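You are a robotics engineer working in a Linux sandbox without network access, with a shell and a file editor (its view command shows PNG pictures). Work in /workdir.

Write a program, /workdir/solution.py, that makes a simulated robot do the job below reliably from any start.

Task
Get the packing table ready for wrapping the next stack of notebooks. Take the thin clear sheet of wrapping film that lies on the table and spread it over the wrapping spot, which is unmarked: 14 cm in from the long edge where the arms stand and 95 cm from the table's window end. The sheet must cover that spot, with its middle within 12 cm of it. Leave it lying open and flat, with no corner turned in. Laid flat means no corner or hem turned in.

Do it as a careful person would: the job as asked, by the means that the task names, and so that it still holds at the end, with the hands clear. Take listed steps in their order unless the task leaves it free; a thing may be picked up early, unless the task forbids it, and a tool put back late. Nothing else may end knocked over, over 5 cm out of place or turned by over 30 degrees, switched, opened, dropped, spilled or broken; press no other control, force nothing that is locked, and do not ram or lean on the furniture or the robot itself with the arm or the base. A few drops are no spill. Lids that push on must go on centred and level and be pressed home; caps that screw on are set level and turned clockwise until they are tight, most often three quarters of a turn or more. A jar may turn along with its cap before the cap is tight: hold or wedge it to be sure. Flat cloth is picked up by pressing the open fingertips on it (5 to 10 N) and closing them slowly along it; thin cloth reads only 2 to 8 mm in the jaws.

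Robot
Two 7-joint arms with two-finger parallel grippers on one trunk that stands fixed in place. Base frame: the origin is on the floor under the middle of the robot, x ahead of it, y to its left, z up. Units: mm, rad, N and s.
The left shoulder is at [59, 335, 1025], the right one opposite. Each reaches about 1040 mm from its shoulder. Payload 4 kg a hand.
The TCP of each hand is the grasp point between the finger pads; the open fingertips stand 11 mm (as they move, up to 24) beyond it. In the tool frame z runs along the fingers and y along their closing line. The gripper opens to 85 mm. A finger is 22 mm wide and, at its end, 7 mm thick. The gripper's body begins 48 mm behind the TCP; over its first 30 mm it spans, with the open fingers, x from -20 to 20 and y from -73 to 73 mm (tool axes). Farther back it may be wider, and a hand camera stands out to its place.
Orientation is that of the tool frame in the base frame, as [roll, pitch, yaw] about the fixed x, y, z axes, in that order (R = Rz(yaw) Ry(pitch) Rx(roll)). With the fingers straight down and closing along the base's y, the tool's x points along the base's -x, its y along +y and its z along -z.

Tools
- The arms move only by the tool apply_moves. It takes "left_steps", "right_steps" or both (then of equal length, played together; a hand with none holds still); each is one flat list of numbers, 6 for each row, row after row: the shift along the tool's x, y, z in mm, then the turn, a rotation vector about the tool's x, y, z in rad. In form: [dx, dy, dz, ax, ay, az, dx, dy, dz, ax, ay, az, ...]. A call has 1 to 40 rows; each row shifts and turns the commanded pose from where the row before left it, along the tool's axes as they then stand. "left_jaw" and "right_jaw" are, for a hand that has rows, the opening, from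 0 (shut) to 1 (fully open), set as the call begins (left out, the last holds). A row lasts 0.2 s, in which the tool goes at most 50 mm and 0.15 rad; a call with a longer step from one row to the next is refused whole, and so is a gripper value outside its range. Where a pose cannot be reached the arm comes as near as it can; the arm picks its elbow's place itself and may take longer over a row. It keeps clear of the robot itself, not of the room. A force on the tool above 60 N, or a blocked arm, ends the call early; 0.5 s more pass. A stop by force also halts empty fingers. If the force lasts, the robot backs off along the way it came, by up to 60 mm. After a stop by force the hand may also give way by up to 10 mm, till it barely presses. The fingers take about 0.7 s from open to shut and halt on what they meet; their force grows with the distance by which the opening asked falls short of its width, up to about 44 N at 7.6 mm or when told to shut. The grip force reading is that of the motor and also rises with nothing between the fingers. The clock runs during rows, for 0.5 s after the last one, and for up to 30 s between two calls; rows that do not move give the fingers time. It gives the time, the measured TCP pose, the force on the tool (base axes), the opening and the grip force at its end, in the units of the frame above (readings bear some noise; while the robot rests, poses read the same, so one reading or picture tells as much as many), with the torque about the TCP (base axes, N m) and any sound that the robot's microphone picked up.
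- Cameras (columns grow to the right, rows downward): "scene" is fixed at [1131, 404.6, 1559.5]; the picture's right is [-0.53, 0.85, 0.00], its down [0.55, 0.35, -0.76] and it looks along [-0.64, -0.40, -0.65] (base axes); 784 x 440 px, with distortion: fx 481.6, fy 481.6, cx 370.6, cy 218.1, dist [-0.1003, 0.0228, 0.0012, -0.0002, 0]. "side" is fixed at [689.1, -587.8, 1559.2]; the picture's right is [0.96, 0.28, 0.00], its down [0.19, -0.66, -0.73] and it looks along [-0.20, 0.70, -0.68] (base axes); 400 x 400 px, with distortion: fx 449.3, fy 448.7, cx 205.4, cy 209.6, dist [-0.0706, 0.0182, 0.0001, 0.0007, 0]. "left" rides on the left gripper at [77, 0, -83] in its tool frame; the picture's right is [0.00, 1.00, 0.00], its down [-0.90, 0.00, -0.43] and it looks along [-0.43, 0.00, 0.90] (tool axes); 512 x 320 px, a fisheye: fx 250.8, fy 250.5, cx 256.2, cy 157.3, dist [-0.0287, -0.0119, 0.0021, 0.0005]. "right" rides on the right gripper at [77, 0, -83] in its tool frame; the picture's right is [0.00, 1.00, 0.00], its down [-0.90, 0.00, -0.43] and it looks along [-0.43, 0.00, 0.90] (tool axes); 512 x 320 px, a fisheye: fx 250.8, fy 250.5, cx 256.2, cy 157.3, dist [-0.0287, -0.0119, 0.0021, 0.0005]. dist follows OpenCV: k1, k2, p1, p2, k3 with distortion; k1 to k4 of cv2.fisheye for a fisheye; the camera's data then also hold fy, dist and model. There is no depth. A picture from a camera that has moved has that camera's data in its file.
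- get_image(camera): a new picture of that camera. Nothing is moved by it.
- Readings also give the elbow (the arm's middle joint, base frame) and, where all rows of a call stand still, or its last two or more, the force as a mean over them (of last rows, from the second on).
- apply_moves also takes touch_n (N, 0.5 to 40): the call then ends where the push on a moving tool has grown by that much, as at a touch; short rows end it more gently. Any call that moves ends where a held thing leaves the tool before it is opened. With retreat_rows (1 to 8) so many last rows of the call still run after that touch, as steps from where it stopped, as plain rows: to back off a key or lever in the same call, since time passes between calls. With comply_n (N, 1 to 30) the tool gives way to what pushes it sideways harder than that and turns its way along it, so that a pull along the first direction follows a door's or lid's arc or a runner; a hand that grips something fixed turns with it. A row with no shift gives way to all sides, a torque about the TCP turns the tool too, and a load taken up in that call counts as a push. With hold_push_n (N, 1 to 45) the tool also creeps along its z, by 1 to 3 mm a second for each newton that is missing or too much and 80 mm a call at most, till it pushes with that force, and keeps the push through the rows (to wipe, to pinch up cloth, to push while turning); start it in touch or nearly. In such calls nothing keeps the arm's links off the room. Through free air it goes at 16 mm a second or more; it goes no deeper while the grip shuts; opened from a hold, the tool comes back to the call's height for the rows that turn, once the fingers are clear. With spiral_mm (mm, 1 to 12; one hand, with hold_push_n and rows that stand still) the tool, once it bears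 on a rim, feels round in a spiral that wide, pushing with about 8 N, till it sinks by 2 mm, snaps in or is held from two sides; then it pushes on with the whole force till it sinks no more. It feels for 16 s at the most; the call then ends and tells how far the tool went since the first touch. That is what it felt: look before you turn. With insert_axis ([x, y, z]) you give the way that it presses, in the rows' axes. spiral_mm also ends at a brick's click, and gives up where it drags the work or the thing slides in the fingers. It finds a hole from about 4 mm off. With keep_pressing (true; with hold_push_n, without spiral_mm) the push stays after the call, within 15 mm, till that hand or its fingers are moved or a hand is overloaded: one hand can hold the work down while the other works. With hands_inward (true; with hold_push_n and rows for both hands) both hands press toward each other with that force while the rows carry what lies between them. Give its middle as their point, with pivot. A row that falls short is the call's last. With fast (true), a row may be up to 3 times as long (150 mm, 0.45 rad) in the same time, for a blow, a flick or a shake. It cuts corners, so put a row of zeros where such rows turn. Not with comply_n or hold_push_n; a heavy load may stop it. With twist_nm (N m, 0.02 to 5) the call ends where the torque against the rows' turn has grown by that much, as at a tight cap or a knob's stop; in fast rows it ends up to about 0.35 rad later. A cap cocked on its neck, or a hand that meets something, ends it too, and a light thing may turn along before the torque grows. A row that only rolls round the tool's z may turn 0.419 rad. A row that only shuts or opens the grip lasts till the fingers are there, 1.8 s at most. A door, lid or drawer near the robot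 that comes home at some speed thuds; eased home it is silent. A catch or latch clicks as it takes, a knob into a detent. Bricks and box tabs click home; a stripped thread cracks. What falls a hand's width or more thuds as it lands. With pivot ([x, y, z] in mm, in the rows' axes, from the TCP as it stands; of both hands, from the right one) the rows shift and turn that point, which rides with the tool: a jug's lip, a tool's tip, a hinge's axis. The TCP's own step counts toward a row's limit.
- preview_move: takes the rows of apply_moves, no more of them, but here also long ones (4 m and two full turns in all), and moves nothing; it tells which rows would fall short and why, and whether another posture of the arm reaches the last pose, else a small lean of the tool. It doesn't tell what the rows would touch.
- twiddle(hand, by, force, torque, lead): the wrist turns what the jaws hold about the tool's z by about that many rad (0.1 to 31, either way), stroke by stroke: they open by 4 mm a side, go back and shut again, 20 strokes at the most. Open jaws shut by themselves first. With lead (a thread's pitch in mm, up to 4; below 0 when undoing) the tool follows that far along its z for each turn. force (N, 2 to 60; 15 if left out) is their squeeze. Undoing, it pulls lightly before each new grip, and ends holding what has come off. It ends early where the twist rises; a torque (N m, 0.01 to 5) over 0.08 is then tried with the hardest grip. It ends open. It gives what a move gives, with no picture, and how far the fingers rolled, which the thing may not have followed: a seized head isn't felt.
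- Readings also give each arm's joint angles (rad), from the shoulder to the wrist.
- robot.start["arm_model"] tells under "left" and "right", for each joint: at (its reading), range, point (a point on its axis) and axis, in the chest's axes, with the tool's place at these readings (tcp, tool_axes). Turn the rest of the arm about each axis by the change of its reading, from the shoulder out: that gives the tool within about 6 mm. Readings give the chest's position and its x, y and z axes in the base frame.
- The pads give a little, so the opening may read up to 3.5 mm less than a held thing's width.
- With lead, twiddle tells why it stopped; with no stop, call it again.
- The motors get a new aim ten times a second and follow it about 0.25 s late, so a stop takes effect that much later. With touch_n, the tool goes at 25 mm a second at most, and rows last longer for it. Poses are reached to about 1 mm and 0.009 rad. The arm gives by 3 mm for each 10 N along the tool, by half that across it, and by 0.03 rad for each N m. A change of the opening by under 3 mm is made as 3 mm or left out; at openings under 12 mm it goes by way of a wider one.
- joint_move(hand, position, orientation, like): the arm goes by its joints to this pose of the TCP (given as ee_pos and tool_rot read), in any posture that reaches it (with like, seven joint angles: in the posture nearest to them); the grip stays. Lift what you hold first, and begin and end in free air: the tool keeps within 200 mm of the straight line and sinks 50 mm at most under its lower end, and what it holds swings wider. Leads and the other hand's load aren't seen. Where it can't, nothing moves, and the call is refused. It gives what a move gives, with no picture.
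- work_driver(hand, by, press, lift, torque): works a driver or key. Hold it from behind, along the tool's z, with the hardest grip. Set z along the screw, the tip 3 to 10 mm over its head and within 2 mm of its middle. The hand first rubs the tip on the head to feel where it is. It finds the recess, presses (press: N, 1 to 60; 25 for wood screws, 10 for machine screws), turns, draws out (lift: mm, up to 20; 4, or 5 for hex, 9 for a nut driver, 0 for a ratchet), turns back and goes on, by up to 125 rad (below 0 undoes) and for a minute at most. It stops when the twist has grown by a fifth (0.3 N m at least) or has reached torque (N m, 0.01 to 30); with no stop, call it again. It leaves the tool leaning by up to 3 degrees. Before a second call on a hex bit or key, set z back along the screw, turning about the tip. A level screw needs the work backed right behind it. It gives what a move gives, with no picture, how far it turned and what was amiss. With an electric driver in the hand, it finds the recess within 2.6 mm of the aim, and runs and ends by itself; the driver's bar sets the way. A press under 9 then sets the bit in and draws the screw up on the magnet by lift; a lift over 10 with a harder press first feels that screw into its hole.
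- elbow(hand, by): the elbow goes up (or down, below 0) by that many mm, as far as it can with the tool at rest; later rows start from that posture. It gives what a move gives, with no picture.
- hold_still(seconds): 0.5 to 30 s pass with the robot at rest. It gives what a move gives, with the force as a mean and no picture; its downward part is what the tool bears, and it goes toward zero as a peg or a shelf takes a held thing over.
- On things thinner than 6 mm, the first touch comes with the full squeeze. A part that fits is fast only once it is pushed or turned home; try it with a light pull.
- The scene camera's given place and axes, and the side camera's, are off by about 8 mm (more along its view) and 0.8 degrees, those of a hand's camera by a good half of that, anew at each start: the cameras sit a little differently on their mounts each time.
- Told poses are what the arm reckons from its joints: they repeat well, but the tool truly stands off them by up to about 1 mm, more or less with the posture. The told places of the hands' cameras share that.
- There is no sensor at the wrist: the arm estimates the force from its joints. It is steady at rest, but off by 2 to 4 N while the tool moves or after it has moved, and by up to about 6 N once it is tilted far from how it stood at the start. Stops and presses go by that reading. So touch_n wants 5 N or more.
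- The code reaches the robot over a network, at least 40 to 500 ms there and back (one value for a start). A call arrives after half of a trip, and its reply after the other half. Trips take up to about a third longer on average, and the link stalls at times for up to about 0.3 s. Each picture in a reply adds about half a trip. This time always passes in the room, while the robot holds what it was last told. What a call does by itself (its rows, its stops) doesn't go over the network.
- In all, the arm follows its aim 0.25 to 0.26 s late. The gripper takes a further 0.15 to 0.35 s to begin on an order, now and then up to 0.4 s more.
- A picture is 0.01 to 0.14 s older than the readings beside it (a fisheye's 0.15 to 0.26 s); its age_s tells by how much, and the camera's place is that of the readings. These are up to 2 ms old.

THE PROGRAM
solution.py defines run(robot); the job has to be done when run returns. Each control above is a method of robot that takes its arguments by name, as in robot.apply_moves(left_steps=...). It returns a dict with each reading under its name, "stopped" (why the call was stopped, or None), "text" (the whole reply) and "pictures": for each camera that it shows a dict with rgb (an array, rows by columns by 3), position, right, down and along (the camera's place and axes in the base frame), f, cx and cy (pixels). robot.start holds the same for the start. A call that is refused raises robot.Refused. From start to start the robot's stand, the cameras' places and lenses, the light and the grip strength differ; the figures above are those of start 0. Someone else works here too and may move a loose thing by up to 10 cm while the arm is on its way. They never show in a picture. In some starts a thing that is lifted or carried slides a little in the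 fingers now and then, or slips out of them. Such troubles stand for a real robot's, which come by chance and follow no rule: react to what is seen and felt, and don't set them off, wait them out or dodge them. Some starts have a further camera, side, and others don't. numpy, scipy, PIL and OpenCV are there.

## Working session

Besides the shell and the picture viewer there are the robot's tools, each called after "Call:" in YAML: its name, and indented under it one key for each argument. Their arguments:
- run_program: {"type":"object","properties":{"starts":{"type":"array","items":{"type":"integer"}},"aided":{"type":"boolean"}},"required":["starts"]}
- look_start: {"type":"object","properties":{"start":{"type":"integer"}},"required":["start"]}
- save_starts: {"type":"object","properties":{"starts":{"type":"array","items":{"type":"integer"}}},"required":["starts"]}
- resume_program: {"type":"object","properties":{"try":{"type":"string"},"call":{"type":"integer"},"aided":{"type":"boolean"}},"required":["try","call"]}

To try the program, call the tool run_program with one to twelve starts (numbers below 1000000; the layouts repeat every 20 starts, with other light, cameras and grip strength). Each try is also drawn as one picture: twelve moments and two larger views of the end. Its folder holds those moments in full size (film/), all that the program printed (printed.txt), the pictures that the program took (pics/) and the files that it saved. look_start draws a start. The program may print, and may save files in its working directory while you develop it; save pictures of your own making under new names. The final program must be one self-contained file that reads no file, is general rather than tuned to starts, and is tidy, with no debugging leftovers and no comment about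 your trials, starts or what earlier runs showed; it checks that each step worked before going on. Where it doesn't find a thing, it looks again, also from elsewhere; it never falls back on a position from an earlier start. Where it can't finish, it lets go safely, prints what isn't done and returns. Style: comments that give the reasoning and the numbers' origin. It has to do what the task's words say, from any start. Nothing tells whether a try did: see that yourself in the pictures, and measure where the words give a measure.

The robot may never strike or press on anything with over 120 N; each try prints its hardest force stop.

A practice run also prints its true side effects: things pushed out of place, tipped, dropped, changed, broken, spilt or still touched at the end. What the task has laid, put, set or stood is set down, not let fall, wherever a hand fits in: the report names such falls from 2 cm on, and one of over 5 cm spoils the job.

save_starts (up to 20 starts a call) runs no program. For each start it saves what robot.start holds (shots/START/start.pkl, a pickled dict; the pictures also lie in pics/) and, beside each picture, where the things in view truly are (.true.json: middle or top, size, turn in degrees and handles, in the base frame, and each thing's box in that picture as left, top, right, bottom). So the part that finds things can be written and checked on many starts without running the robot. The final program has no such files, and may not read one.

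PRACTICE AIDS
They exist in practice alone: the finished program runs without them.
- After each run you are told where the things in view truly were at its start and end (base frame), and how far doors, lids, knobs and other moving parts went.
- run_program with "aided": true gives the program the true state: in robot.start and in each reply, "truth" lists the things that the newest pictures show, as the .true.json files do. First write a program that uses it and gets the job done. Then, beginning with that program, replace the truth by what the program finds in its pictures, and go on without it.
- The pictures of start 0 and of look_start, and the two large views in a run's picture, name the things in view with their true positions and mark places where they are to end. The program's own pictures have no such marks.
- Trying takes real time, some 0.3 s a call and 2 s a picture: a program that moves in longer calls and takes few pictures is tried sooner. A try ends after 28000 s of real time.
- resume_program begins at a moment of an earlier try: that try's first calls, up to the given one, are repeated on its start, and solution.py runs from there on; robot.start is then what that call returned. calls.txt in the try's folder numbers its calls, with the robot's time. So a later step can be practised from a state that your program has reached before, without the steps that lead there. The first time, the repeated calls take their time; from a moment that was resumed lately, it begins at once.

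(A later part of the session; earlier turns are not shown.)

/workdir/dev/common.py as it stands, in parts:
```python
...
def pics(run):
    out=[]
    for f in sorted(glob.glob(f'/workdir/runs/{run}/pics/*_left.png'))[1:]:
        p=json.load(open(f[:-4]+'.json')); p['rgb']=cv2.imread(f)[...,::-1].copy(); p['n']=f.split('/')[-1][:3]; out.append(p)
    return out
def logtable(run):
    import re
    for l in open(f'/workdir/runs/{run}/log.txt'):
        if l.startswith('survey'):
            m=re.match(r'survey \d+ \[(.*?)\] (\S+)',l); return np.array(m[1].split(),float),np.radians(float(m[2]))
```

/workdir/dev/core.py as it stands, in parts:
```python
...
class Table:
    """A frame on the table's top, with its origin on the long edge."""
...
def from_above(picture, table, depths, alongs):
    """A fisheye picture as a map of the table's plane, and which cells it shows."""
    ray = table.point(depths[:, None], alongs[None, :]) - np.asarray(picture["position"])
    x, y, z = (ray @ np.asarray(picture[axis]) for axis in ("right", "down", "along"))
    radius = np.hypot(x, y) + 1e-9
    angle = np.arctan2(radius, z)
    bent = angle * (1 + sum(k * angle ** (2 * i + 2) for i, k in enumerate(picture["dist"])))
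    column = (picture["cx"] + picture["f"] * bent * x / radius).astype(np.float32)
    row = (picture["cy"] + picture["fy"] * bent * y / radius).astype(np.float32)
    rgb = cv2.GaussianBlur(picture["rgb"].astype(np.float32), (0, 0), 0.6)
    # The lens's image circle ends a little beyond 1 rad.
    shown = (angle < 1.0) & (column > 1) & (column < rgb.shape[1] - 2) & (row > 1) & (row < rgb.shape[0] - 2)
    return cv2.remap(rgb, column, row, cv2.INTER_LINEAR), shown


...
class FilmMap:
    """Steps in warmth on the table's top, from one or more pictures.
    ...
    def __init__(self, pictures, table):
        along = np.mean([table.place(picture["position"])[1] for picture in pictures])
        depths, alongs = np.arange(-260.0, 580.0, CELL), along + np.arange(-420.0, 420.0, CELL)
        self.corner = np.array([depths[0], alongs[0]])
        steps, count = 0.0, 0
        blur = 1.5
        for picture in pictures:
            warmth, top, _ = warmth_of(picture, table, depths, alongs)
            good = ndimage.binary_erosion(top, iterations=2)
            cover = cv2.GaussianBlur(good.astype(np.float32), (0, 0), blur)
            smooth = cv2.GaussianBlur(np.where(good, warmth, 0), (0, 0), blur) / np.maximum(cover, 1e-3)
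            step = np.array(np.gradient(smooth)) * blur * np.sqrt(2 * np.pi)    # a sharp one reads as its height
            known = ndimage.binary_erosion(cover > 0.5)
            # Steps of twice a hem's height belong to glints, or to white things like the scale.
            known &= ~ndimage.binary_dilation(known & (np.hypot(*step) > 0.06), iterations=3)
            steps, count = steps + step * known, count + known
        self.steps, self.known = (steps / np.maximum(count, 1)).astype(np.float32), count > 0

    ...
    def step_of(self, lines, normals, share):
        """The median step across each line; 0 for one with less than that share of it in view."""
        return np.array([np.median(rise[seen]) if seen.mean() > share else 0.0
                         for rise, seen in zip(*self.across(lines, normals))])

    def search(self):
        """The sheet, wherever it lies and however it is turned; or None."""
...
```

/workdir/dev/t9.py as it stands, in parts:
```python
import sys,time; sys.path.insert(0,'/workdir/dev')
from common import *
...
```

View /workdir/runs/016_start113/film.png

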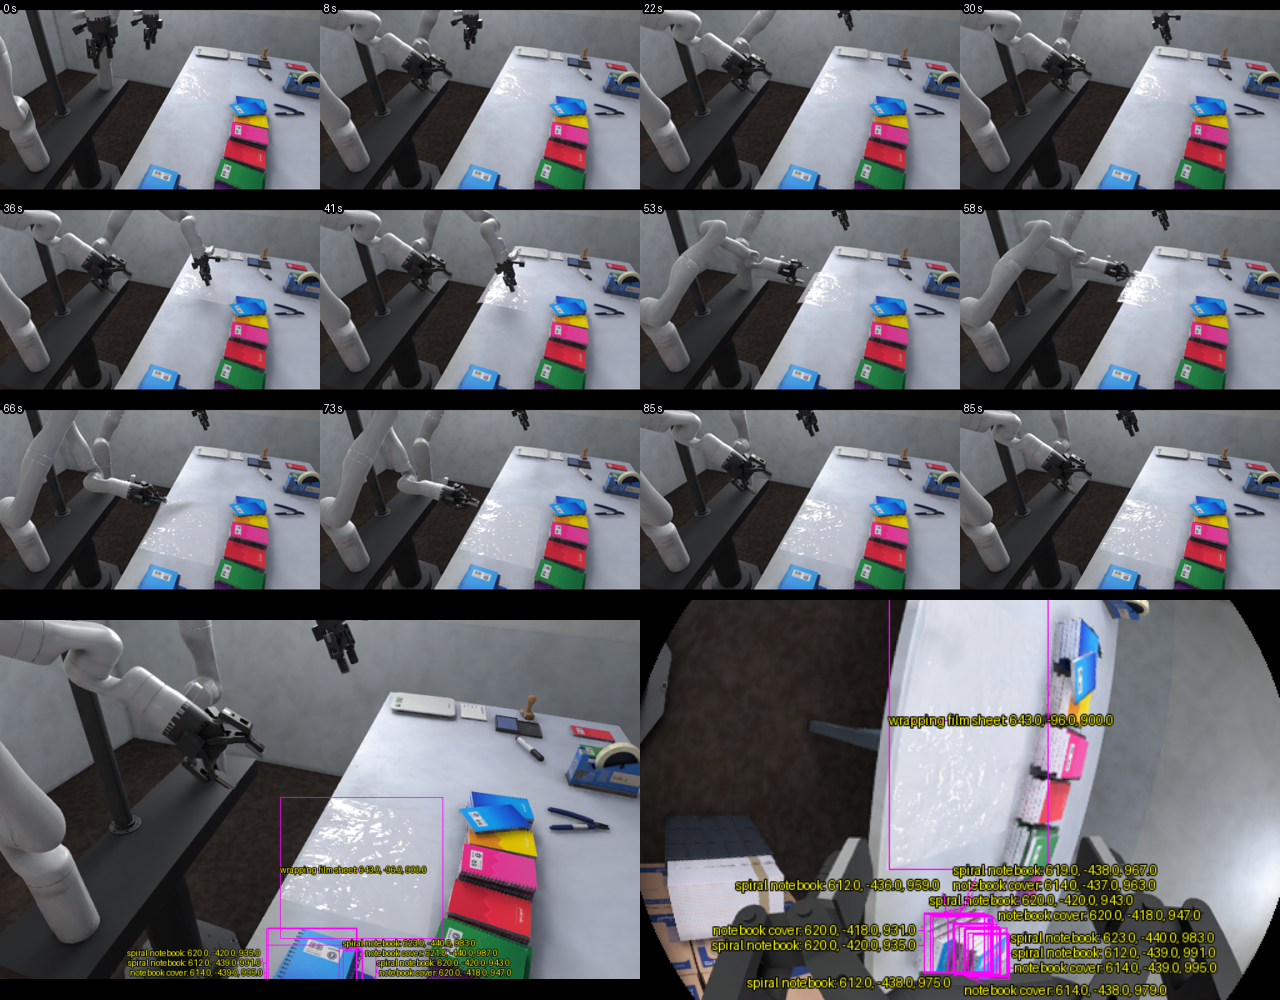

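Call:
run_program:
  starts: [101,102,103,104,106,107,109,110]

```text
start 101: the program ran to its end; ended at 88 s after 40 calls; force stops 0; side effects: none; picture: runs/017_start101/film.png
truly, at the start (base frame, mm): wrapping film sheet middle [651.0, 389.0, 900.0], its own corners [[516.0, 551.0, 900.0], [530.0, 217.0, 900.0], [785.0, 228.0, 900.0], [772.0, 561.0, 900.0]], 100% lying open; wrapping spot top [657.0, -6.0, 900.0], turned -85.0 degrees; notebook cover middle [682.0, -337.0, 995.0], turned to -0.0 degrees (shut 0.0, open 185.0); spiral notebook middle [680.0, -337.0, 991.0], turned -176.0 degrees; notebook cover middle [681.0, -336.0, 979.0], turned to -0.0 degrees (shut 0.0, open 185.0); spiral notebook middle [680.0, -336.0, 975.0], turned -176.0 degrees; notebook cover middle [688.0, -337.0, 987.0], turned to -0.0 degrees (shut 0.0, open 185.0); notebook cover middle [684.0, -316.0, 947.0], turned to -0.0 degrees (shut 0.0, open 185.0); spiral notebook middle [690.0, -337.0, 983.0], turned -176.0 degrees; notebook cover middle [681.0, -335.0, 963.0], turned to -0.0 degrees (shut 0.0, open 185.0); spiral notebook middle [679.0, -335.0, 959.0], turned -176.0 degrees; spiral notebook middle [684.0, -318.0, 943.0], turned 90.0 degrees; spiral notebook middle [686.0, -336.0, 967.0], turned -177.0 degrees; spiral notebook middle [684.0, -318.0, 935.0], turned 89.0 degrees; notebook cover middle [684.0, -335.0, 955.0], turned to -0.0 degrees (shut 0.0, open 185.0); notebook cover middle [684.0, -316.0, 931.0], turned to -0.0 degrees (shut 0.0, open 185.0)
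truly, at the end (base frame, mm): wrapping film sheet middle [657.0, -3.0, 900.0], its own corners [[515.0, 152.0, 900.0], [545.0, -181.0, 900.0], [800.0, -158.0, 900.0], [770.0, 174.0, 900.0]], 100% lying open; wrapping spot top [657.0, -6.0, 900.0], turned -85.0 degrees; spiral notebook middle [680.0, -337.0, 991.0], turned -176.0 degrees; notebook cover middle [682.0, -337.0, 995.0], turned to -0.0 degrees (shut 0.0, open 185.0); spiral notebook middle [680.0, -336.0, 975.0], turned -176.0 degrees; notebook cover middle [681.0, -336.0, 979.0], turned to -0.0 degrees (shut 0.0, open 185.0); notebook cover middle [684.0, -316.0, 947.0], turned to -0.0 degrees (shut 0.0, open 185.0); notebook cover middle [681.0, -335.0, 963.0], turned to -0.0 degrees (shut 0.0, open 185.0); spiral notebook middle [679.0, -335.0, 959.0], turned -176.0 degrees; notebook cover middle [688.0, -337.0, 987.0], turned to -0.0 degrees (shut 0.0, open 185.0); notebook cover middle [684.0, -336.0, 971.0], turned to -0.0 degrees (shut 0.0, open 185.0); spiral notebook middle [684.0, -318.0, 943.0], turned 90.0 degrees; spiral notebook middle [690.0, -337.0, 983.0], turned -176.0 degrees; spiral notebook middle [686.0, -336.0, 967.0], turned -177.0 degrees; spiral notebook middle [684.0, -318.0, 935.0], turned 89.0 degrees; notebook cover middle [684.0, -316.0, 931.0], turned to -0.0 degrees (shut 0.0, open 185.0)
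truly, parts that move: notebook cover turns from 0 (shut) to 185 (open) degrees: -0 at the start, -0 to -0 on the way, -0 at the end; notebook cover turns from 0 (shut) to 185 (open) degrees: -0 at the start, -0 to -0 on the way, -0 at the end; notebook cover turns from 0 (shut) to 185 (open) degrees: -0 at the start, -0 to -0 on the way, -0 at the end; notebook cover turns from 0 (shut) to 185 (open) degrees: -0 at the start, -0 to -0 on the way, -0 at the end; notebook cover turns from 0 (shut) to 185 (open) degrees: -0 at the start, -0 to -0 on the way, -0 at the end; notebook cover turns from 0 (shut) to 185 (open) degrees: -0 at the start, -0 to -0 on the way, -0 at the end; notebook cover turns from 0 (shut) to 185 (open) degrees: -0 at the start, -0 to -0 on the way, -0 at the end; bench scale tare button slides from 0 (shut) to 2 (open) mm: -0 at the start, -0 to -0 on the way, -0 at the end
The sheet lies open and flat, its middle 1 mm from the spot.

start 102: the program ran to its end; ended at 87 s after 40 calls; force stops 0; side effects: none; picture: runs/017_start102/film.png
truly, at the start (base frame, mm): wrapping film sheet middle [661.0, 377.0, 900.0], its own corners [[535.0, 546.0, 900.0], [531.0, 212.0, 900.0], [787.0, 209.0, 900.0], [791.0, 543.0, 900.0]], 100% lying open; wrapping spot top [647.0, -17.0, 900.0], turned -88.0 degrees; notebook cover middle [655.0, -350.0, 995.0], turned to -0.0 degrees (shut 0.0, open 185.0); spiral notebook middle [653.0, -350.0, 991.0], turned -179.0 degrees; notebook cover middle [655.0, -349.0, 979.0], turned to -0.0 degrees (shut 0.0, open 185.0); spiral notebook middle [653.0, -349.0, 975.0], turned -179.0 degrees; notebook cover middle [662.0, -350.0, 987.0], turned to -0.0 degrees (shut 0.0, open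 185.0); spiral notebook middle [663.0, -350.0, 983.0], turned -179.0 degrees; notebook cover middle [657.0, -348.0, 971.0], turned to -0.0 degrees (shut 0.0, open 185.0); notebook cover middle [654.0, -348.0, 963.0], turned to -0.0 degrees (shut 0.0, open 185.0); notebook cover middle [659.0, -329.0, 947.0], turned to -0.0 degrees (shut 0.0, open 185.0); spiral notebook middle [653.0, -348.0, 959.0], turned -179.0 degrees; spiral notebook middle [659.0, -348.0, 967.0], turned -180.0 degrees; spiral notebook middle [659.0, -330.0, 943.0], turned 87.0 degrees; spiral notebook middle [659.0, -330.0, 935.0], turned 86.0 degrees; notebook cover middle [659.0, -329.0, 931.0], turned to -0.0 degrees (shut 0.0, open 185.0)
truly, at the end (base frame, mm): wrapping film sheet middle [647.0, -14.0, 900.0], its own corners [[513.0, 148.0, 900.0], [526.0, -186.0, 900.0], [782.0, -175.0, 900.0], [768.0, 158.0, 900.0]], 100% lying open; wrapping spot top [647.0, -17.0, 900.0], turned -88.0 degrees; spiral notebook middle [653.0, -350.0, 991.0], turned -179.0 degrees; notebook cover middle [655.0, -350.0, 995.0], turned to -0.0 degrees (shut 0.0, open 185.0); spiral notebook middle [653.0, -349.0, 975.0], turned -179.0 degrees; notebook cover middle [655.0, -349.0, 979.0], turned to -0.0 degrees (shut 0.0, open 185.0); notebook cover middle [659.0, -329.0, 947.0], turned to -0.0 degrees (shut 0.0, open 185.0); notebook cover middle [662.0, -350.0, 987.0], turned to -0.0 degrees (shut 0.0, open 185.0); notebook cover middle [654.0, -348.0, 963.0], turned to -0.0 degrees (shut 0.0, open 185.0); spiral notebook middle [653.0, -348.0, 959.0], turned -179.0 degrees; notebook cover middle [657.0, -348.0, 971.0], turned to -0.0 degrees (shut 0.0, open 185.0); spiral notebook middle [659.0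, -330.0, 943.0], turned 87.0 degrees; spiral notebook middle [663.0, -350.0, 983.0], turned -179.0 degrees; spiral notebook middle [659.0, -348.0, 967.0], turned -180.0 degrees; spiral notebook middle [659.0, -330.0, 935.0], turned 86.0 degrees; notebook cover middle [659.0, -329.0, 931.0], turned to -0.0 degrees (shut 0.0, open 185.0)
truly, parts that move: notebook cover turns from 0 (shut) to 185 (open) degrees: -0 at the start, -0 to -0 on the way, -0 at the end; notebook cover turns from 0 (shut) to 185 (open) degrees: -0 at the start, -0 to -0 on the way, -0 at the end; notebook cover turns from 0 (shut) to 185 (open) degrees: -0 at the start, -0 to -0 on the way, -0 at the end; notebook cover turns from 0 (shut) to 185 (open) degrees: -0 at the start, -0 to -0 on the way, -0 at the end; notebook cover turns from 0 (shut) to 185 (open) degrees: -0 at the start, -0 to -0 on the way, -0 at the end; notebook cover turns from 0 (shut) to 185 (open) degrees: -0 at the start, -0 to -0 on the way, -0 at the end; notebook cover turns from 0 (shut) to 185 (open) degrees: -0 at the start, -0 to -0 on the way, -0 at the end; bench scale tare button slides from 0 (shut) to 2 (open) mm: -0 at the start, -0 to -0 on the way, -0 at the end
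The sheet lies open and flat, its middle 2 mm from the spot.

start 103: the program ran to its end; ended at 80 s after 42 calls; force stops 0; side effects: none; picture: runs/017_start103/film.png
truly, at the start (base frame, mm): wrapping film sheet middle [679.0, 448.0, 900.0], its own corners [[540.0, 605.0, 900.0], [563.0, 272.0, 900.0], [819.0, 291.0, 900.0], [795.0, 624.0, 900.0]], 100% lying open; wrapping spot top [698.0, 53.0, 900.0], turned -84.0 degrees
truly, at the end (base frame, mm): wrapping film sheet middle [696.0, 61.0, 900.0], its own corners [[546.0, 209.0, 900.0], [591.0, -122.0, 900.0], [845.0, -88.0, 900.0], [800.0, 243.0, 900.0]], 100% lying open; wrapping spot top [698.0, 53.0, 900.0], turned -84.0 degrees; spiral notebook middle [730.0, -277.0, 991.0], turned -174.0 degrees; notebook cover middle [732.0, -277.0, 995.0], turned to -0.0 degrees (shut 0.0, open 185.0); spiral notebook middle [730.0, -276.0, 975.0], turned -174.0 degrees; notebook cover middle [732.0, -276.0, 979.0], turned to -0.0 degrees (shut 0.0, open 185.0); spiral notebook middle [730.0, -275.0, 959.0], turned -175.0 degrees; notebook cover middle [731.0, -275.0, 963.0], turned to -0.0 degrees (shut 0.0, open 185.0); notebook cover middle [734.0, -276.0, 971.0], turned to -0.0 degrees (shut 0.0, open 185.0); notebook cover middle [739.0, -277.0, 987.0], turned to -0.0 degrees (shut 0.0, open 185.0); notebook cover middle [734.0, -256.0, 947.0], turned to -0.0 degrees (shut 0.0, open 185.0); spiral notebook middle [741.0, -276.0, 983.0], turned -174.0 degrees; spiral notebook middle [734.0, -258.0, 943.0], turned 92.0 degrees; spiral notebook middle [736.0, -275.0, 967.0], turned -175.0 degrees; notebook cover middle [735.0, -275.0, 955.0], turned to -0.0 degrees (shut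 0.0, open 185.0); spiral notebook middle [734.0, -257.0, 935.0], turned 91.0 degrees
truly, parts that move: notebook cover turns from 0 (shut) to 185 (open) degrees: -0 at the start, -0 to -0 on the way, -0 at the end; notebook cover turns from 0 (shut) to 185 (open) degrees: -0 at the start, -0 to -0 on the way, -0 at the end; notebook cover turns from 0 (shut) to 185 (open) degrees: -0 at the start, -0 to -0 on the way, -0 at the end; notebook cover turns from 0 (shut) to 185 (open) degrees: -0 at the start, -0 to -0 on the way, -0 at the end; notebook cover turns from 0 (shut) to 185 (open) degrees: -0 at the start, -0 to -0 on the way, -0 at the end; notebook cover turns from 0 (shut) to 185 (open) degrees: -0 at the start, -0 to -0 on the way, -0 at the end; notebook cover turns from 0 (shut) to 185 (open) degrees: -0 at the start, -0 to -0 on the way, -0 at the end; notebook cover turns from 0 (shut) to 185 (open) degrees: -0 at the start, -0 to -0 on the way, -0 at the end
The sheet lies open and flat, its middle 4 mm from the spot.

start 104: the program ran to its end; ended at 89 s after 40 calls; force stops 0; side effects: none; picture: runs/017_start104/film.png
truly, at the start (base frame, mm): wrapping film sheet middle [725.0, 337.0, 900.0], its own corners [[619.0, 519.0, 900.0], [577.0, 187.0, 900.0], [831.0, 155.0, 900.0], [873.0, 487.0, 900.0]], 100% lying open; wrapping spot top [666.0, -54.0, 900.0], turned -95.0 degrees; notebook cover middle [635.0, -385.0, 995.0], turned to -0.0 degrees (shut 0.0, open 185.0); spiral notebook middle [633.0, -384.0, 991.0], turned 174.0 degrees; notebook cover middle [635.0, -384.0, 979.0], turned to -0.0 degrees (shut 0.0, open 185.0); spiral notebook middle [633.0, -383.0, 975.0], turned 174.0 degrees;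 notebook cover middle [641.0, -385.0, 987.0], turned to -0.0 degrees (shut 0.0, open 185.0); spiral notebook middle [643.0, -386.0, 983.0], turned 175.0 degrees; notebook cover middle [637.0, -384.0, 971.0], turned to -0.0 degrees (shut 0.0, open 185.0); notebook cover middle [641.0, -364.0, 947.0], turned to -0.0 degrees (shut 0.0, open 185.0); notebook cover middle [634.0, -382.0, 963.0], turned to -0.0 degrees (shut 0.0, open 185.0); spiral notebook middle [633.0, -382.0, 959.0], turned 174.0 degrees; spiral notebook middle [639.0, -384.0, 967.0], turned 174.0 degrees; spiral notebook middle [641.0, -366.0, 943.0], turned 81.0 degrees; notebook cover middle [638.0, -383.0, 955.0], turned to -0.0 degrees (shut 0.0, open 185.0); spiral notebook middle [641.0, -366.0, 935.0], turned 80.0 degrees
truly, at the end (base frame, mm): wrapping film sheet middle [667.0, -46.0, 900.0], its own corners [[556.0, 133.0, 900.0], [523.0, -199.0, 900.0], [778.0, -224.0, 900.0], [811.0, 108.0, 900.0]], 100% lying open; wrapping spot top [666.0, -54.0, 900.0], turned -95.0 degrees; spiral notebook middle [633.0, -384.0, 991.0], turned 174.0 degrees; notebook cover middle [635.0, -385.0, 995.0], turned to -0.0 degrees (shut 0.0, open 185.0); spiral notebook middle [633.0, -383.0, 975.0], turned 174.0 degrees; notebook cover middle [635.0, -384.0, 979.0], turned to -0.0 degrees (shut 0.0, open 185.0); notebook cover middle [641.0, -364.0, 947.0], turned to -0.0 degrees (shut 0.0, open 185.0); notebook cover middle [641.0, -385.0, 987.0], turned to -0.0 degrees (shut 0.0, open 185.0); notebook cover middle [634.0, -382.0, 963.0], turned to -0.0 degrees (shut 0.0, open 185.0); spiral notebook middle [641.0, -366.0, 943.0], turned 81.0 degrees; spiral notebook middle [633.0, -382.0, 959.0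], turned 174.0 degrees; notebook cover middle [637.0, -384.0, 971.0], turned to -0.0 degrees (shut 0.0, open 185.0); spiral notebook middle [643.0, -386.0, 983.0], turned 175.0 degrees; spiral notebook middle [639.0, -384.0, 967.0], turned 174.0 degrees; spiral notebook middle [641.0, -366.0, 935.0], turned 80.0 degrees; notebook cover middle [641.0, -364.0, 931.0], turned to -0.0 degrees (shut 0.0, open 185.0)
truly, parts that move: notebook cover turns from 0 (shut) to 185 (open) degrees: -0 at the start, -0 to -0 on the way, -0 at the end; notebook cover turns from 0 (shut) to 185 (open) degrees: -0 at the start, -0 to -0 on the way, -0 at the end; notebook cover turns from 0 (shut) to 185 (open) degrees: -0 at the start, -0 to -0 on the way, -0 at the end; notebook cover turns from 0 (shut) to 185 (open) degrees: -0 at the start, -0 to -0 on the way, -0 at the end; notebook cover turns from 0 (shut) to 185 (open) degrees: -0 at the start, -0 to -0 on the way, -0 at the end; notebook cover turns from 0 (shut) to 185 (open) degrees: -0 at the start, -0 to -0 on the way, -0 at the end; notebook cover turns from 0 (shut) to 185 (open) degrees: -0 at the start, -0 to -0 on the way, -0 at the end; notebook cover turns from 0 (shut) to 185 (open) degrees: -0 at the start, -0 to -0 on the way, -0 at the end
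The sheet lies open and flat, its middle 1 mm from the spot.

start 106: the program ran to its end; ended at 78 s after 40 calls; force stops 0; side effects: none; picture: runs/017_start106/film.png
truly, at the start (base frame, mm): wrapping film sheet middle [667.0, 365.0, 900.0], its own corners [[547.0, 537.0, 900.0], [532.0, 203.0, 900.0], [788.0, 192.0, 900.0], [802.0, 526.0, 900.0]], 100% lying open; wrapping spot top [641.0, -30.0, 900.0], turned -90.0 degrees; notebook cover middle [637.0, -362.0, 995.0], turned to -0.0 degrees (shut 0.0, open 185.0); spiral notebook middle [636.0, -362.0, 991.0], turned 179.0 degrees; notebook cover middle [637.0, -361.0, 979.0], turned to -0.0 degrees (shut 0.0, open 185.0); spiral notebook middle [636.0, -361.0, 975.0], turned 179.0 degrees; notebook cover middle [644.0, -362.0, 987.0], turned to -0.0 degrees (shut 0.0, open 185.0); spiral notebook middle [646.0, -362.0, 983.0], turned 179.0 degrees; notebook cover middle [640.0, -361.0, 971.0], turned to -0.0 degrees (shut 0.0, open 185.0); notebook cover middle [637.0, -360.0, 963.0], turned to -0.0 degrees (shut 0.0, open 185.0); spiral notebook middle [635.0, -360.0, 959.0], turned 179.0 degrees; spiral notebook middle [642.0, -361.0, 967.0], turned 179.0 degrees; notebook cover middle [642.0, -341.0, 947.0], turned to -0.0 degrees (shut 0.0, open 185.0); spiral notebook middle [642.0, -343.0, 943.0], turned 85.0 degrees; notebook cover middle [640.0, -360.0, 955.0], turned to -0.0 degrees (shut 0.0, open 185.0); notebook cover middle [642.0, -344.0, 939.0], turned to -0.0 degrees (shut 0.0, open 185.0)
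truly, at the end (base frame, mm): wrapping film sheet middle [640.0, -16.0, 900.0], its own corners [[514.0, 152.0, 900.0], [511.0, -182.0, 900.0], [767.0, -185.0, 900.0], [770.0, 149.0, 900.0]], 100% lying open; wrapping spot top [641.0, -30.0, 900.0], turned -90.0 degrees; spiral notebook middle [636.0, -362.0, 991.0], turned 179.0 degrees; notebook cover middle [637.0, -362.0, 995.0], turned to -0.0 degrees (shut 0.0, open 185.0); spiral notebook middle [636.0, -361.0, 975.0], turned 179.0 degrees; notebook cover middle [637.0, -361.0, 979.0], turned to -0.0 degrees (shut 0.0, open 185.0); notebook cover middle [642.0, -341.0, 947.0], turned to -0.0 degrees (shut 0.0, open 185.0); notebook cover middle [644.0, -362.0, 987.0], turned to -0.0 degrees (shut 0.0, open 185.0); spiral notebook middle [642.0, -343.0, 943.0], turned 85.0 degrees; notebook cover middle [637.0, -360.0, 963.0], turned to -0.0 degrees (shut 0.0, open 185.0); notebook cover middle [640.0, -361.0, 971.0], turned to -0.0 degrees (shut 0.0, open 185.0); spiral notebook middle [635.0, -360.0, 959.0], turned 179.0 degrees; spiral notebook middle [646.0, -362.0, 983.0], turned 179.0 degrees; notebook cover middle [642.0, -344.0, 939.0], turned to -0.0 degrees (shut 0.0, open 185.0); spiral notebook middle [642.0, -361.0, 967.0], turned 179.0 degrees; spiral notebook middle [642.0, -343.0, 935.0], turned 84.0 degrees
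truly, parts that move: notebook cover turns from 0 (shut) to 185 (open) degrees: -0 at the start, -0 to -0 on the way, -0 at the end; notebook cover turns from 0 (shut) to 185 (open) degrees: -0 at the start, -0 to -0 on the way, -0 at the end; notebook cover turns from 0 (shut) to 185 (open) degrees: -0 at the start, -0 to -0 on the way, -0 at the end; notebook cover turns from 0 (shut) to 185 (open) degrees: -0 at the start, -0 to -0 on the way, -0 at the end; notebook cover turns from 0 (shut) to 185 (open) degrees: -0 at the start, -0 to -0 on the way, -0 at the end; notebook cover turns from 0 (shut) to 185 (open) degrees: -0 at the start, -0 to -0 on the way, -0 at the end; notebook cover turns from 0 (shut) to 185 (open) degrees: -0 at the start, -0 to -0 on the way, -0 at the end; notebook cover turns from 0 (shut) to 185 (open) degrees: -0 at the start, -0 to -0 on the way, -0 at the end
The sheet lies open and flat, its middle 2 mm from the spot.

start 107: the program ran to its end; ended at 79 s after 40 calls; force stops 0; side effects: none; picture: runs/017_start107/film.png
truly, at the start (base frame, mm): wrapping film sheet middle [680.0, 408.0, 900.0], its own corners [[546.0, 570.0, 900.0], [559.0, 237.0, 900.0], [814.0, 246.0, 900.0], [802.0, 580.0, 900.0]], 100% lying open; wrapping spot top [685.0, 13.0, 900.0], turned -86.0 degrees
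truly, at the end (base frame, mm): wrapping film sheet middle [683.0, 20.0, 900.0], its own corners [[543.0, 177.0, 900.0], [569.0, -156.0, 900.0], [824.0, -137.0, 900.0], [798.0, 196.0, 900.0]], 100% lying open; wrapping spot top [685.0, 13.0, 900.0], turned -86.0 degrees; spiral notebook middle [707.0, -318.0, 991.0], turned -176.0 degrees; notebook cover middle [708.0, -318.0, 995.0], turned to -0.0 degrees (shut 0.0, open 185.0); spiral notebook middle [707.0, -317.0, 975.0], turned -176.0 degrees; notebook cover middle [708.0, -317.0, 979.0], turned to -0.0 degrees (shut 0.0, open 185.0); notebook cover middle [711.0, -297.0, 947.0], turned to -0.0 degrees (shut 0.0, open 185.0); spiral notebook middle [706.0, -316.0, 959.0], turned -177.0 degrees; notebook cover middle [708.0, -316.0, 963.0], turned to -0.0 degrees (shut 0.0, open 185.0); notebook cover middle [715.0, -318.0, 987.0], turned to -0.0 degrees (shut 0.0, open 185.0); notebook cover middle [711.0, -317.0, 971.0], turned to -0.0 degrees (shut 0.0, open 185.0); spiral notebook middle [711.0, -299.0, 943.0], turned 90.0 degrees; spiral notebook middle [717.0, -318.0, 983.0], turned -176.0 degrees; spiral notebook middle [713.0, -317.0, 967.0], turned -177.0 degrees; notebook cover middle [711.0, -300.0, 939.0], turned to -0.0 degrees (shut 0.0, open 185.0); spiral notebook middle [711.0, -299.0, 935.0], turned 89.0 degrees
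truly, parts that move: notebook cover turns from 0 (shut) to 185 (open) degrees: -0 at the start, -0 to -0 on the way, -0 at the end; notebook cover turns from 0 (shut) to 185 (open) degrees: -0 at the start, -0 to -0 on the way, -0 at the end; notebook cover turns from 0 (shut) to 185 (open) degrees: -0 at the start, -0 to -0 on the way, -0 at the end; notebook cover turns from 0 (shut) to 185 (open) degrees: -0 at the start, -0 to -0 on the way, -0 at the end; notebook cover turns from 0 (shut) to 185 (open) degrees: -0 at the start, -0 to -0 on the way, -0 at the end; notebook cover turns from 0 (shut) to 185 (open) degrees: -0 at the start, -0 to -0 on the way, -0 at the end; notebook cover turns from 0 (shut) to 185 (open) degrees: -0 at the start, -0 to -0 on the way, -0 at the end; notebook cover turns from 0 (shut) to 185 (open) degrees: -0 at the start, -0 to -0 on the way, -0 at the end
The sheet lies open and flat, its middle 3 mm from the spot.

start 109: the program ran to its end; ended at 86 s after 40 calls; force stops 0; side effects: none; picture: runs/017_start109/film.png
truly, at the start (base frame, mm): wrapping film sheet middle [689.0, 312.0, 900.0], its own corners [[573.0, 488.0, 900.0], [549.0, 155.0, 900.0], [805.0, 137.0, 900.0], [828.0, 470.0, 900.0]], 100% lying open; wrapping spot top [651.0, -81.0, 900.0], turned -92.0 degrees
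truly, at the end (base frame, mm): wrapping film sheet middle [651.0, -71.0, 900.0], its own corners [[530.0, 101.0, 900.0], [516.0, -233.0, 900.0], [771.0, -244.0, 900.0], [786.0, 90.0, 900.0]], 100% lying open; wrapping spot top [651.0, -81.0, 900.0], turned -92.0 degrees; spiral notebook middle [637.0, -413.0, 991.0], turned 178.0 degrees; notebook cover middle [639.0, -413.0, 995.0], turned to -0.0 degrees (shut 0.0, open 185.0); notebook cover middle [644.0, -392.0, 947.0], turned to -0.0 degrees (shut 0.0, open 185.0); spiral notebook middle [637.0, -412.0, 975.0], turned 178.0 degrees; notebook cover middle [639.0, -412.0, 979.0], turned to -0.0 degrees (shut 0.0, open 185.0); spiral notebook middle [644.0, -394.0, 943.0], turned 84.0 degrees; notebook cover middle [638.0, -411.0, 963.0], turned to -0.0 degrees (shut 0.0, open 185.0); notebook cover middle [646.0, -413.0, 987.0], turned to -0.0 degrees (shut 0.0, open 185.0); spiral notebook middle [637.0, -411.0, 959.0], turned 177.0 degrees; notebook cover middle [641.0, -412.0, 971.0], turned to -0.0 degrees (shut 0.0, open 185.0); spiral notebook middle [644.0, -394.0, 935.0], turned 83.0 degrees; notebook cover middle [644.0, -392.0, 931.0], turned to -0.0 degrees (shut 0.0, open 185.0); spiral notebook middle [647.0, -413.0, 983.0], turned 178.0 degrees; spiral notebook middle [643.0, -412.0, 967.0], turned 177.0 degrees
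truly, parts that move: notebook cover turns from 0 (shut) to 185 (open) degrees: -0 at the start, -0 to -0 on the way, -0 at the end; notebook cover turns from 0 (shut) to 185 (open) degrees: -0 at the start, -0 to -0 on the way, -0 at the end; notebook cover turns from 0 (shut) to 185 (open) degrees: -0 at the start, -0 to -0 on the way, -0 at the end; notebook cover turns from 0 (shut) to 185 (open) degrees: -0 at the start, -0 to -0 on the way, -0 at the end; notebook cover turns from 0 (shut) to 185 (open) degrees: -0 at the start, -0 to -0 on the way, -0 at the end; notebook cover turns from 0 (shut) to 185 (open) degrees: -0 at the start, -0 to -0 on the way, -0 at the end; notebook cover turns from 0 (shut) to 185 (open) degrees: -0 at the start, -0 to -0 on the way, -0 at the end; bench scale tare button slides from 0 (shut) to 2 (open) mm: -0 at the start, -0 to -0 on the way, -0 at the end
The sheet lies open and flat, its middle 1 mm from the spot.

start 110: the program ran to its end; ended at 84 s after 40 calls; force stops 0; side effects: none; picture: runs/017_start110/film.png
truly, at the start (base frame, mm): wrapping film sheet middle [699.0, 331.0, 900.0], its own corners [[591.0, 512.0, 900.0], [553.0, 180.0, 900.0], [807.0, 151.0, 900.0], [845.0, 483.0, 900.0]], 100% lying open; wrapping spot top [644.0, -60.0, 900.0], turned -94.0 degrees; notebook cover middle [617.0, -391.0, 995.0], turned to -0.0 degrees (shut 0.0, open 185.0); spiral notebook middle [616.0, -391.0, 991.0], turned 175.0 degrees; notebook cover middle [617.0, -390.0, 979.0], turned to -0.0 degrees (shut 0.0, open 185.0); spiral notebook middle [616.0, -390.0, 975.0], turned 175.0 degrees; notebook cover middle [624.0, -392.0, 987.0], turned to -0.0 degrees (shut 0.0, open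 185.0); notebook cover middle [624.0, -371.0, 947.0], turned to -0.0 degrees (shut 0.0, open 185.0); notebook cover middle [620.0, -390.0, 971.0], turned to -0.0 degrees (shut 0.0, open 185.0); spiral notebook middle [626.0, -392.0, 983.0], turned 175.0 degrees; notebook cover middle [617.0, -389.0, 963.0], turned to -0.0 degrees (shut 0.0, open 185.0); spiral notebook middle [623.0, -372.0, 943.0], turned 81.0 degrees; spiral notebook middle [615.0, -389.0, 959.0], turned 175.0 degrees; spiral notebook middle [622.0, -390.0, 967.0], turned 175.0 degrees; spiral notebook middle [623.0, -372.0, 935.0], turned 80.0 degrees; notebook cover middle [623.0, -371.0, 931.0], turned to -0.0 degrees (shut 0.0, open 185.0)
truly, at the end (base frame, mm): wrapping film sheet middle [644.0, -49.0, 900.0], its own corners [[526.0, 125.0, 900.0], [507.0, -208.0, 900.0], [762.0, -223.0, 900.0], [781.0, 110.0, 900.0]], 100% lying open; wrapping spot top [644.0, -60.0, 900.0], turned -94.0 degrees; spiral notebook middle [616.0, -391.0, 991.0], turned 175.0 degrees; notebook cover middle [617.0, -391.0, 995.0], turned to -0.0 degrees (shut 0.0, open 185.0); spiral notebook middle [616.0, -390.0, 975.0], turned 175.0 degrees; notebook cover middle [617.0, -390.0, 979.0], turned to -0.0 degrees (shut 0.0, open 185.0); notebook cover middle [624.0, -371.0, 947.0], turned to -0.0 degrees (shut 0.0, open 185.0); spiral notebook middle [623.0, -372.0, 943.0], turned 81.0 degrees; notebook cover middle [624.0, -392.0, 987.0], turned to -0.0 degrees (shut 0.0, open 185.0); notebook cover middle [617.0, -389.0, 963.0], turned to -0.0 degrees (shut 0.0, open 185.0); notebook cover middle [620.0, -390.0, 971.0], turned to -0.0 degrees (shut 0.0, open 185.0); spiral notebook middle [615.0, -389.0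, 959.0], turned 175.0 degrees; spiral notebook middle [626.0, -392.0, 983.0], turned 175.0 degrees; spiral notebook middle [623.0, -372.0, 935.0], turned 80.0 degrees; spiral notebook middle [622.0, -390.0, 967.0], turned 175.0 degrees; notebook cover middle [623.0, -371.0, 931.0], turned to -0.0 degrees (shut 0.0, open 185.0)
truly, parts that move: notebook cover turns from 0 (shut) to 185 (open) degrees: -0 at the start, -0 to -0 on the way, -0 at the end; notebook cover turns from 0 (shut) to 185 (open) degrees: -0 at the start, -0 to -0 on the way, -0 at the end; notebook cover turns from 0 (shut) to 185 (open) degrees: -0 at the start, -0 to -0 on the way, -0 at the end; notebook cover turns from 0 (shut) to 185 (open) degrees: -0 at the start, -0 to -0 on the way, -0 at the end; notebook cover turns from 0 (shut) to 185 (open) degrees: -0 at the start, -0 to -0 on the way, -0 at the end; notebook cover turns from 0 (shut) to 185 (open) degrees: -0 at the start, -0 to -0 on the way, -0 at the end; notebook cover turns from 0 (shut) to 185 (open) degrees: -0 at the start, -0 to -0 on the way, -0 at the end; bench scale tare button slides from 0 (shut) to 2 (open) mm: -0 at the start, -0 to -0 on the way, -0 at the end
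The sheet lies open and flat, its middle 4 mm from the spot.
```

```bash
cd /workdir
for s in 101 102 103 104 106 107 109 110; do echo == $s $(grep -c . runs/017_start$s/log.txt) $(grep survey runs/017_start$s/log.txt | cut -c1-38) $(grep found runs/017_start$s/log.txt | cut -c7-30) $(grep holds runs/017_start$s/log.txt | head -1| cut -c14-19) $(grep fold runs/017_start$s/log.txt); grep -E 'STOP|!|None|miss right' runs/017_start$s/log.txt; done; grep -h "fit 3" runs/017_*/log.txt | awk -F'[][]' '{print $2}' | tr '\n' '|'
```

```text
== 101 18 survey 4 [440.9 929.8 892.9] 4.40 spot (162.5 -556.8) -2.1deg s (96.5 -646.8) 0.4deg sc1 (140.9 -950.2) 0.2deg sc 1.6 [ fold 8
== 102 18 survey 4 [486.4 928. 904.2] 1.50 spot (163.4 -557.9) -2.1deg s (97.2 -648.3) 0.0deg sc1 (140.4 -947.6) 0.6deg sc 1.7 [ fold 4
== 103 20 survey 5 [456.2 993.8 899.8] 6.34 spot (162.7 -562.3) -1.8deg s (96.4 -694.1) 0.5deg sc1 (136.7 -948.5) 1.4deg sc 1.5 [ fold 5
== 104 19 survey 4 [619. 914. 886.1] -4.98 spo (163.4 -563.8) -2.3deg s (97.2 -651.8) -0.1deg sc (139.7 -950.4) -0.7deg s 1.5 [ fold 7
   miss right [545.1  -0.5 938.1] [-2.8 -0.8  1. ] ['step']
== 106 19 survey 4 [506.4 938.3 884.2] -0.16 spo (164.0 -566.1) -1.8deg s (95.5 -650.8) -0.8deg sc (138.7 -949.2) -0.5deg s 1.2 [ fold 8
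== 107 19 survey 4 [475.4 951.6 903.9] 4.31 spot (163.9 -562.0) -1.9deg s (98.5 -650.0) 0.0deg sc1 (137.7 -952.6) 0.0deg sc 1.2 [ fold 8
== 109 20 survey 4 [542.4 879.6 897.3] -1.82 spo (163.7 -562.2) -1.7deg s (94.1 -652.7) -0.5deg sc (138.9 -949.5) -0.6deg s 1.2 [ fold 4
== 110 20 survey 4 [579.3 903.6 885.5] -4.51 spo (163.7 -563.1) -2.0deg s (96.1 -651.4) 0.0deg sc1 (138.2 -946.4) 1.4deg sc 1.6 [ fold 6
27. 24. 23. 23.|29. 27. 22. 28.| 0. 33. 22. 28.| 7. 20. 19. 25.|22. 25. 27. 19.|26. 28. 27. 25.| 0. 35. 26. 23.| 8. 26. 18. 30.|16. 15. 18. 15.|24. 19. 16. 21.| 0. 21. 18. 23.|-6. 25. 15. 19.|20. 19. 22. 14.|25. 22. 18. 24.| 0. 25. 17. 24.| 8. 23. 14. 22.|12. 13. 15. 12.|17. 15. 16. 14.| 0. 19. 17. 11.| 4. 21. 18. 19.|41. 32. 26. 32.|35. 39. 32. 41.| 0. 41. 32. 45.| 0. 30. 27. 39.|21. 22. 24. 19.|25. 25. 24. 24.| 0. 30. 24. 22.| 8. 19. 16. 26.|23. 20. 23. 20.|25. 22. 19. 22.| 0. 26. 20. 24.| 0. 24. 21. 22.|
```

```bash
cd /workdir; cat > dev/t10.py <<'E'
import sys,time,types; sys.path.insert(0,'/workdir/dev')
from common import *
src=open('/workdir/dev/core.py').read()
def load(lim):
    m=types.ModuleType('m'+str(lim)); sys.modules[m.__name__]=m; exec(src.replace('> 0.06), iterations=3','> %f), iterations=3'%lim),m.__dict__); return m
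M={l:load(l) for l in (0.06,0.08,0.3)}
np.set_printoptions(precision=0,suppress=True,linewidth=220)
for d in sorted(glob.glob('/workdir/runs/01[67]_*')):
    run=d.split('/')[-1]; P=pics(run); o=[]
    for l,m in M.items():
        tb=m.Table(*logtable(run)); r=''
        for p in P:
            sh=m.FilmMap([p],tb).search()
            r+='-' if sh is None else ('F' if sh.middle[1]>-450 or abs(sh.turn)>0.2 else 'o')
        o.append(r)
    m=M[0.3]; p=max(P,key=lambda p:p['position'][1]); F=m.FilmMap([p],tb)
    # scale's right and far edges: strongest line steps there
    ds=np.linspace(60,200,40); L=np.array([np.c_[ds,a+sl*(ds-130)] for a in np.arange(-60,-5,2.) for sl in (-.07,0,.07)])
    sc=F.step_of(L,np.tile([0,-1],(len(L),1)),0.3).max()
    print(run,o,'scale %.0f'%(1000*sc))
E
python dev/t10.py
```

```text
016_start100 ['ooooooooo', 'ooooooooo', 'ooooooooo'] scale 75
016_start105 ['oooooooooo', 'oooooooooo', 'oooooooooo'] scale 75
016_start113 ['ooooooooo', 'ooooooooo', 'ooooooooo'] scale 78
017_start101 ['ooo-ooooo', 'ooo-ooooo', 'ooo-ooooo'] scale 0
017_start102 ['ooooooooo', 'ooooooooo', 'ooooooooo'] scale 43
017_start103 ['oooooooooo', 'oooooooooo', 'oooooooooo'] scale 80
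017_start104 ['ooooooooo', 'ooooooooo', 'oo-oooooo'] scale 72
017_start106 ['-oo-ooooo', '-oo-ooooo', '-oo-ooooo'] scale 66
017_start107 ['ooo-ooooo', 'ooooooooo', 'ooooooooo'] scale 19
017_start109 ['ooooooooo', 'ooooooooo', 'ooooooooo'] scale 73
017_start110 ['ooooooooo', 'ooooooooo', 'ooooooooo'] scale 74
```

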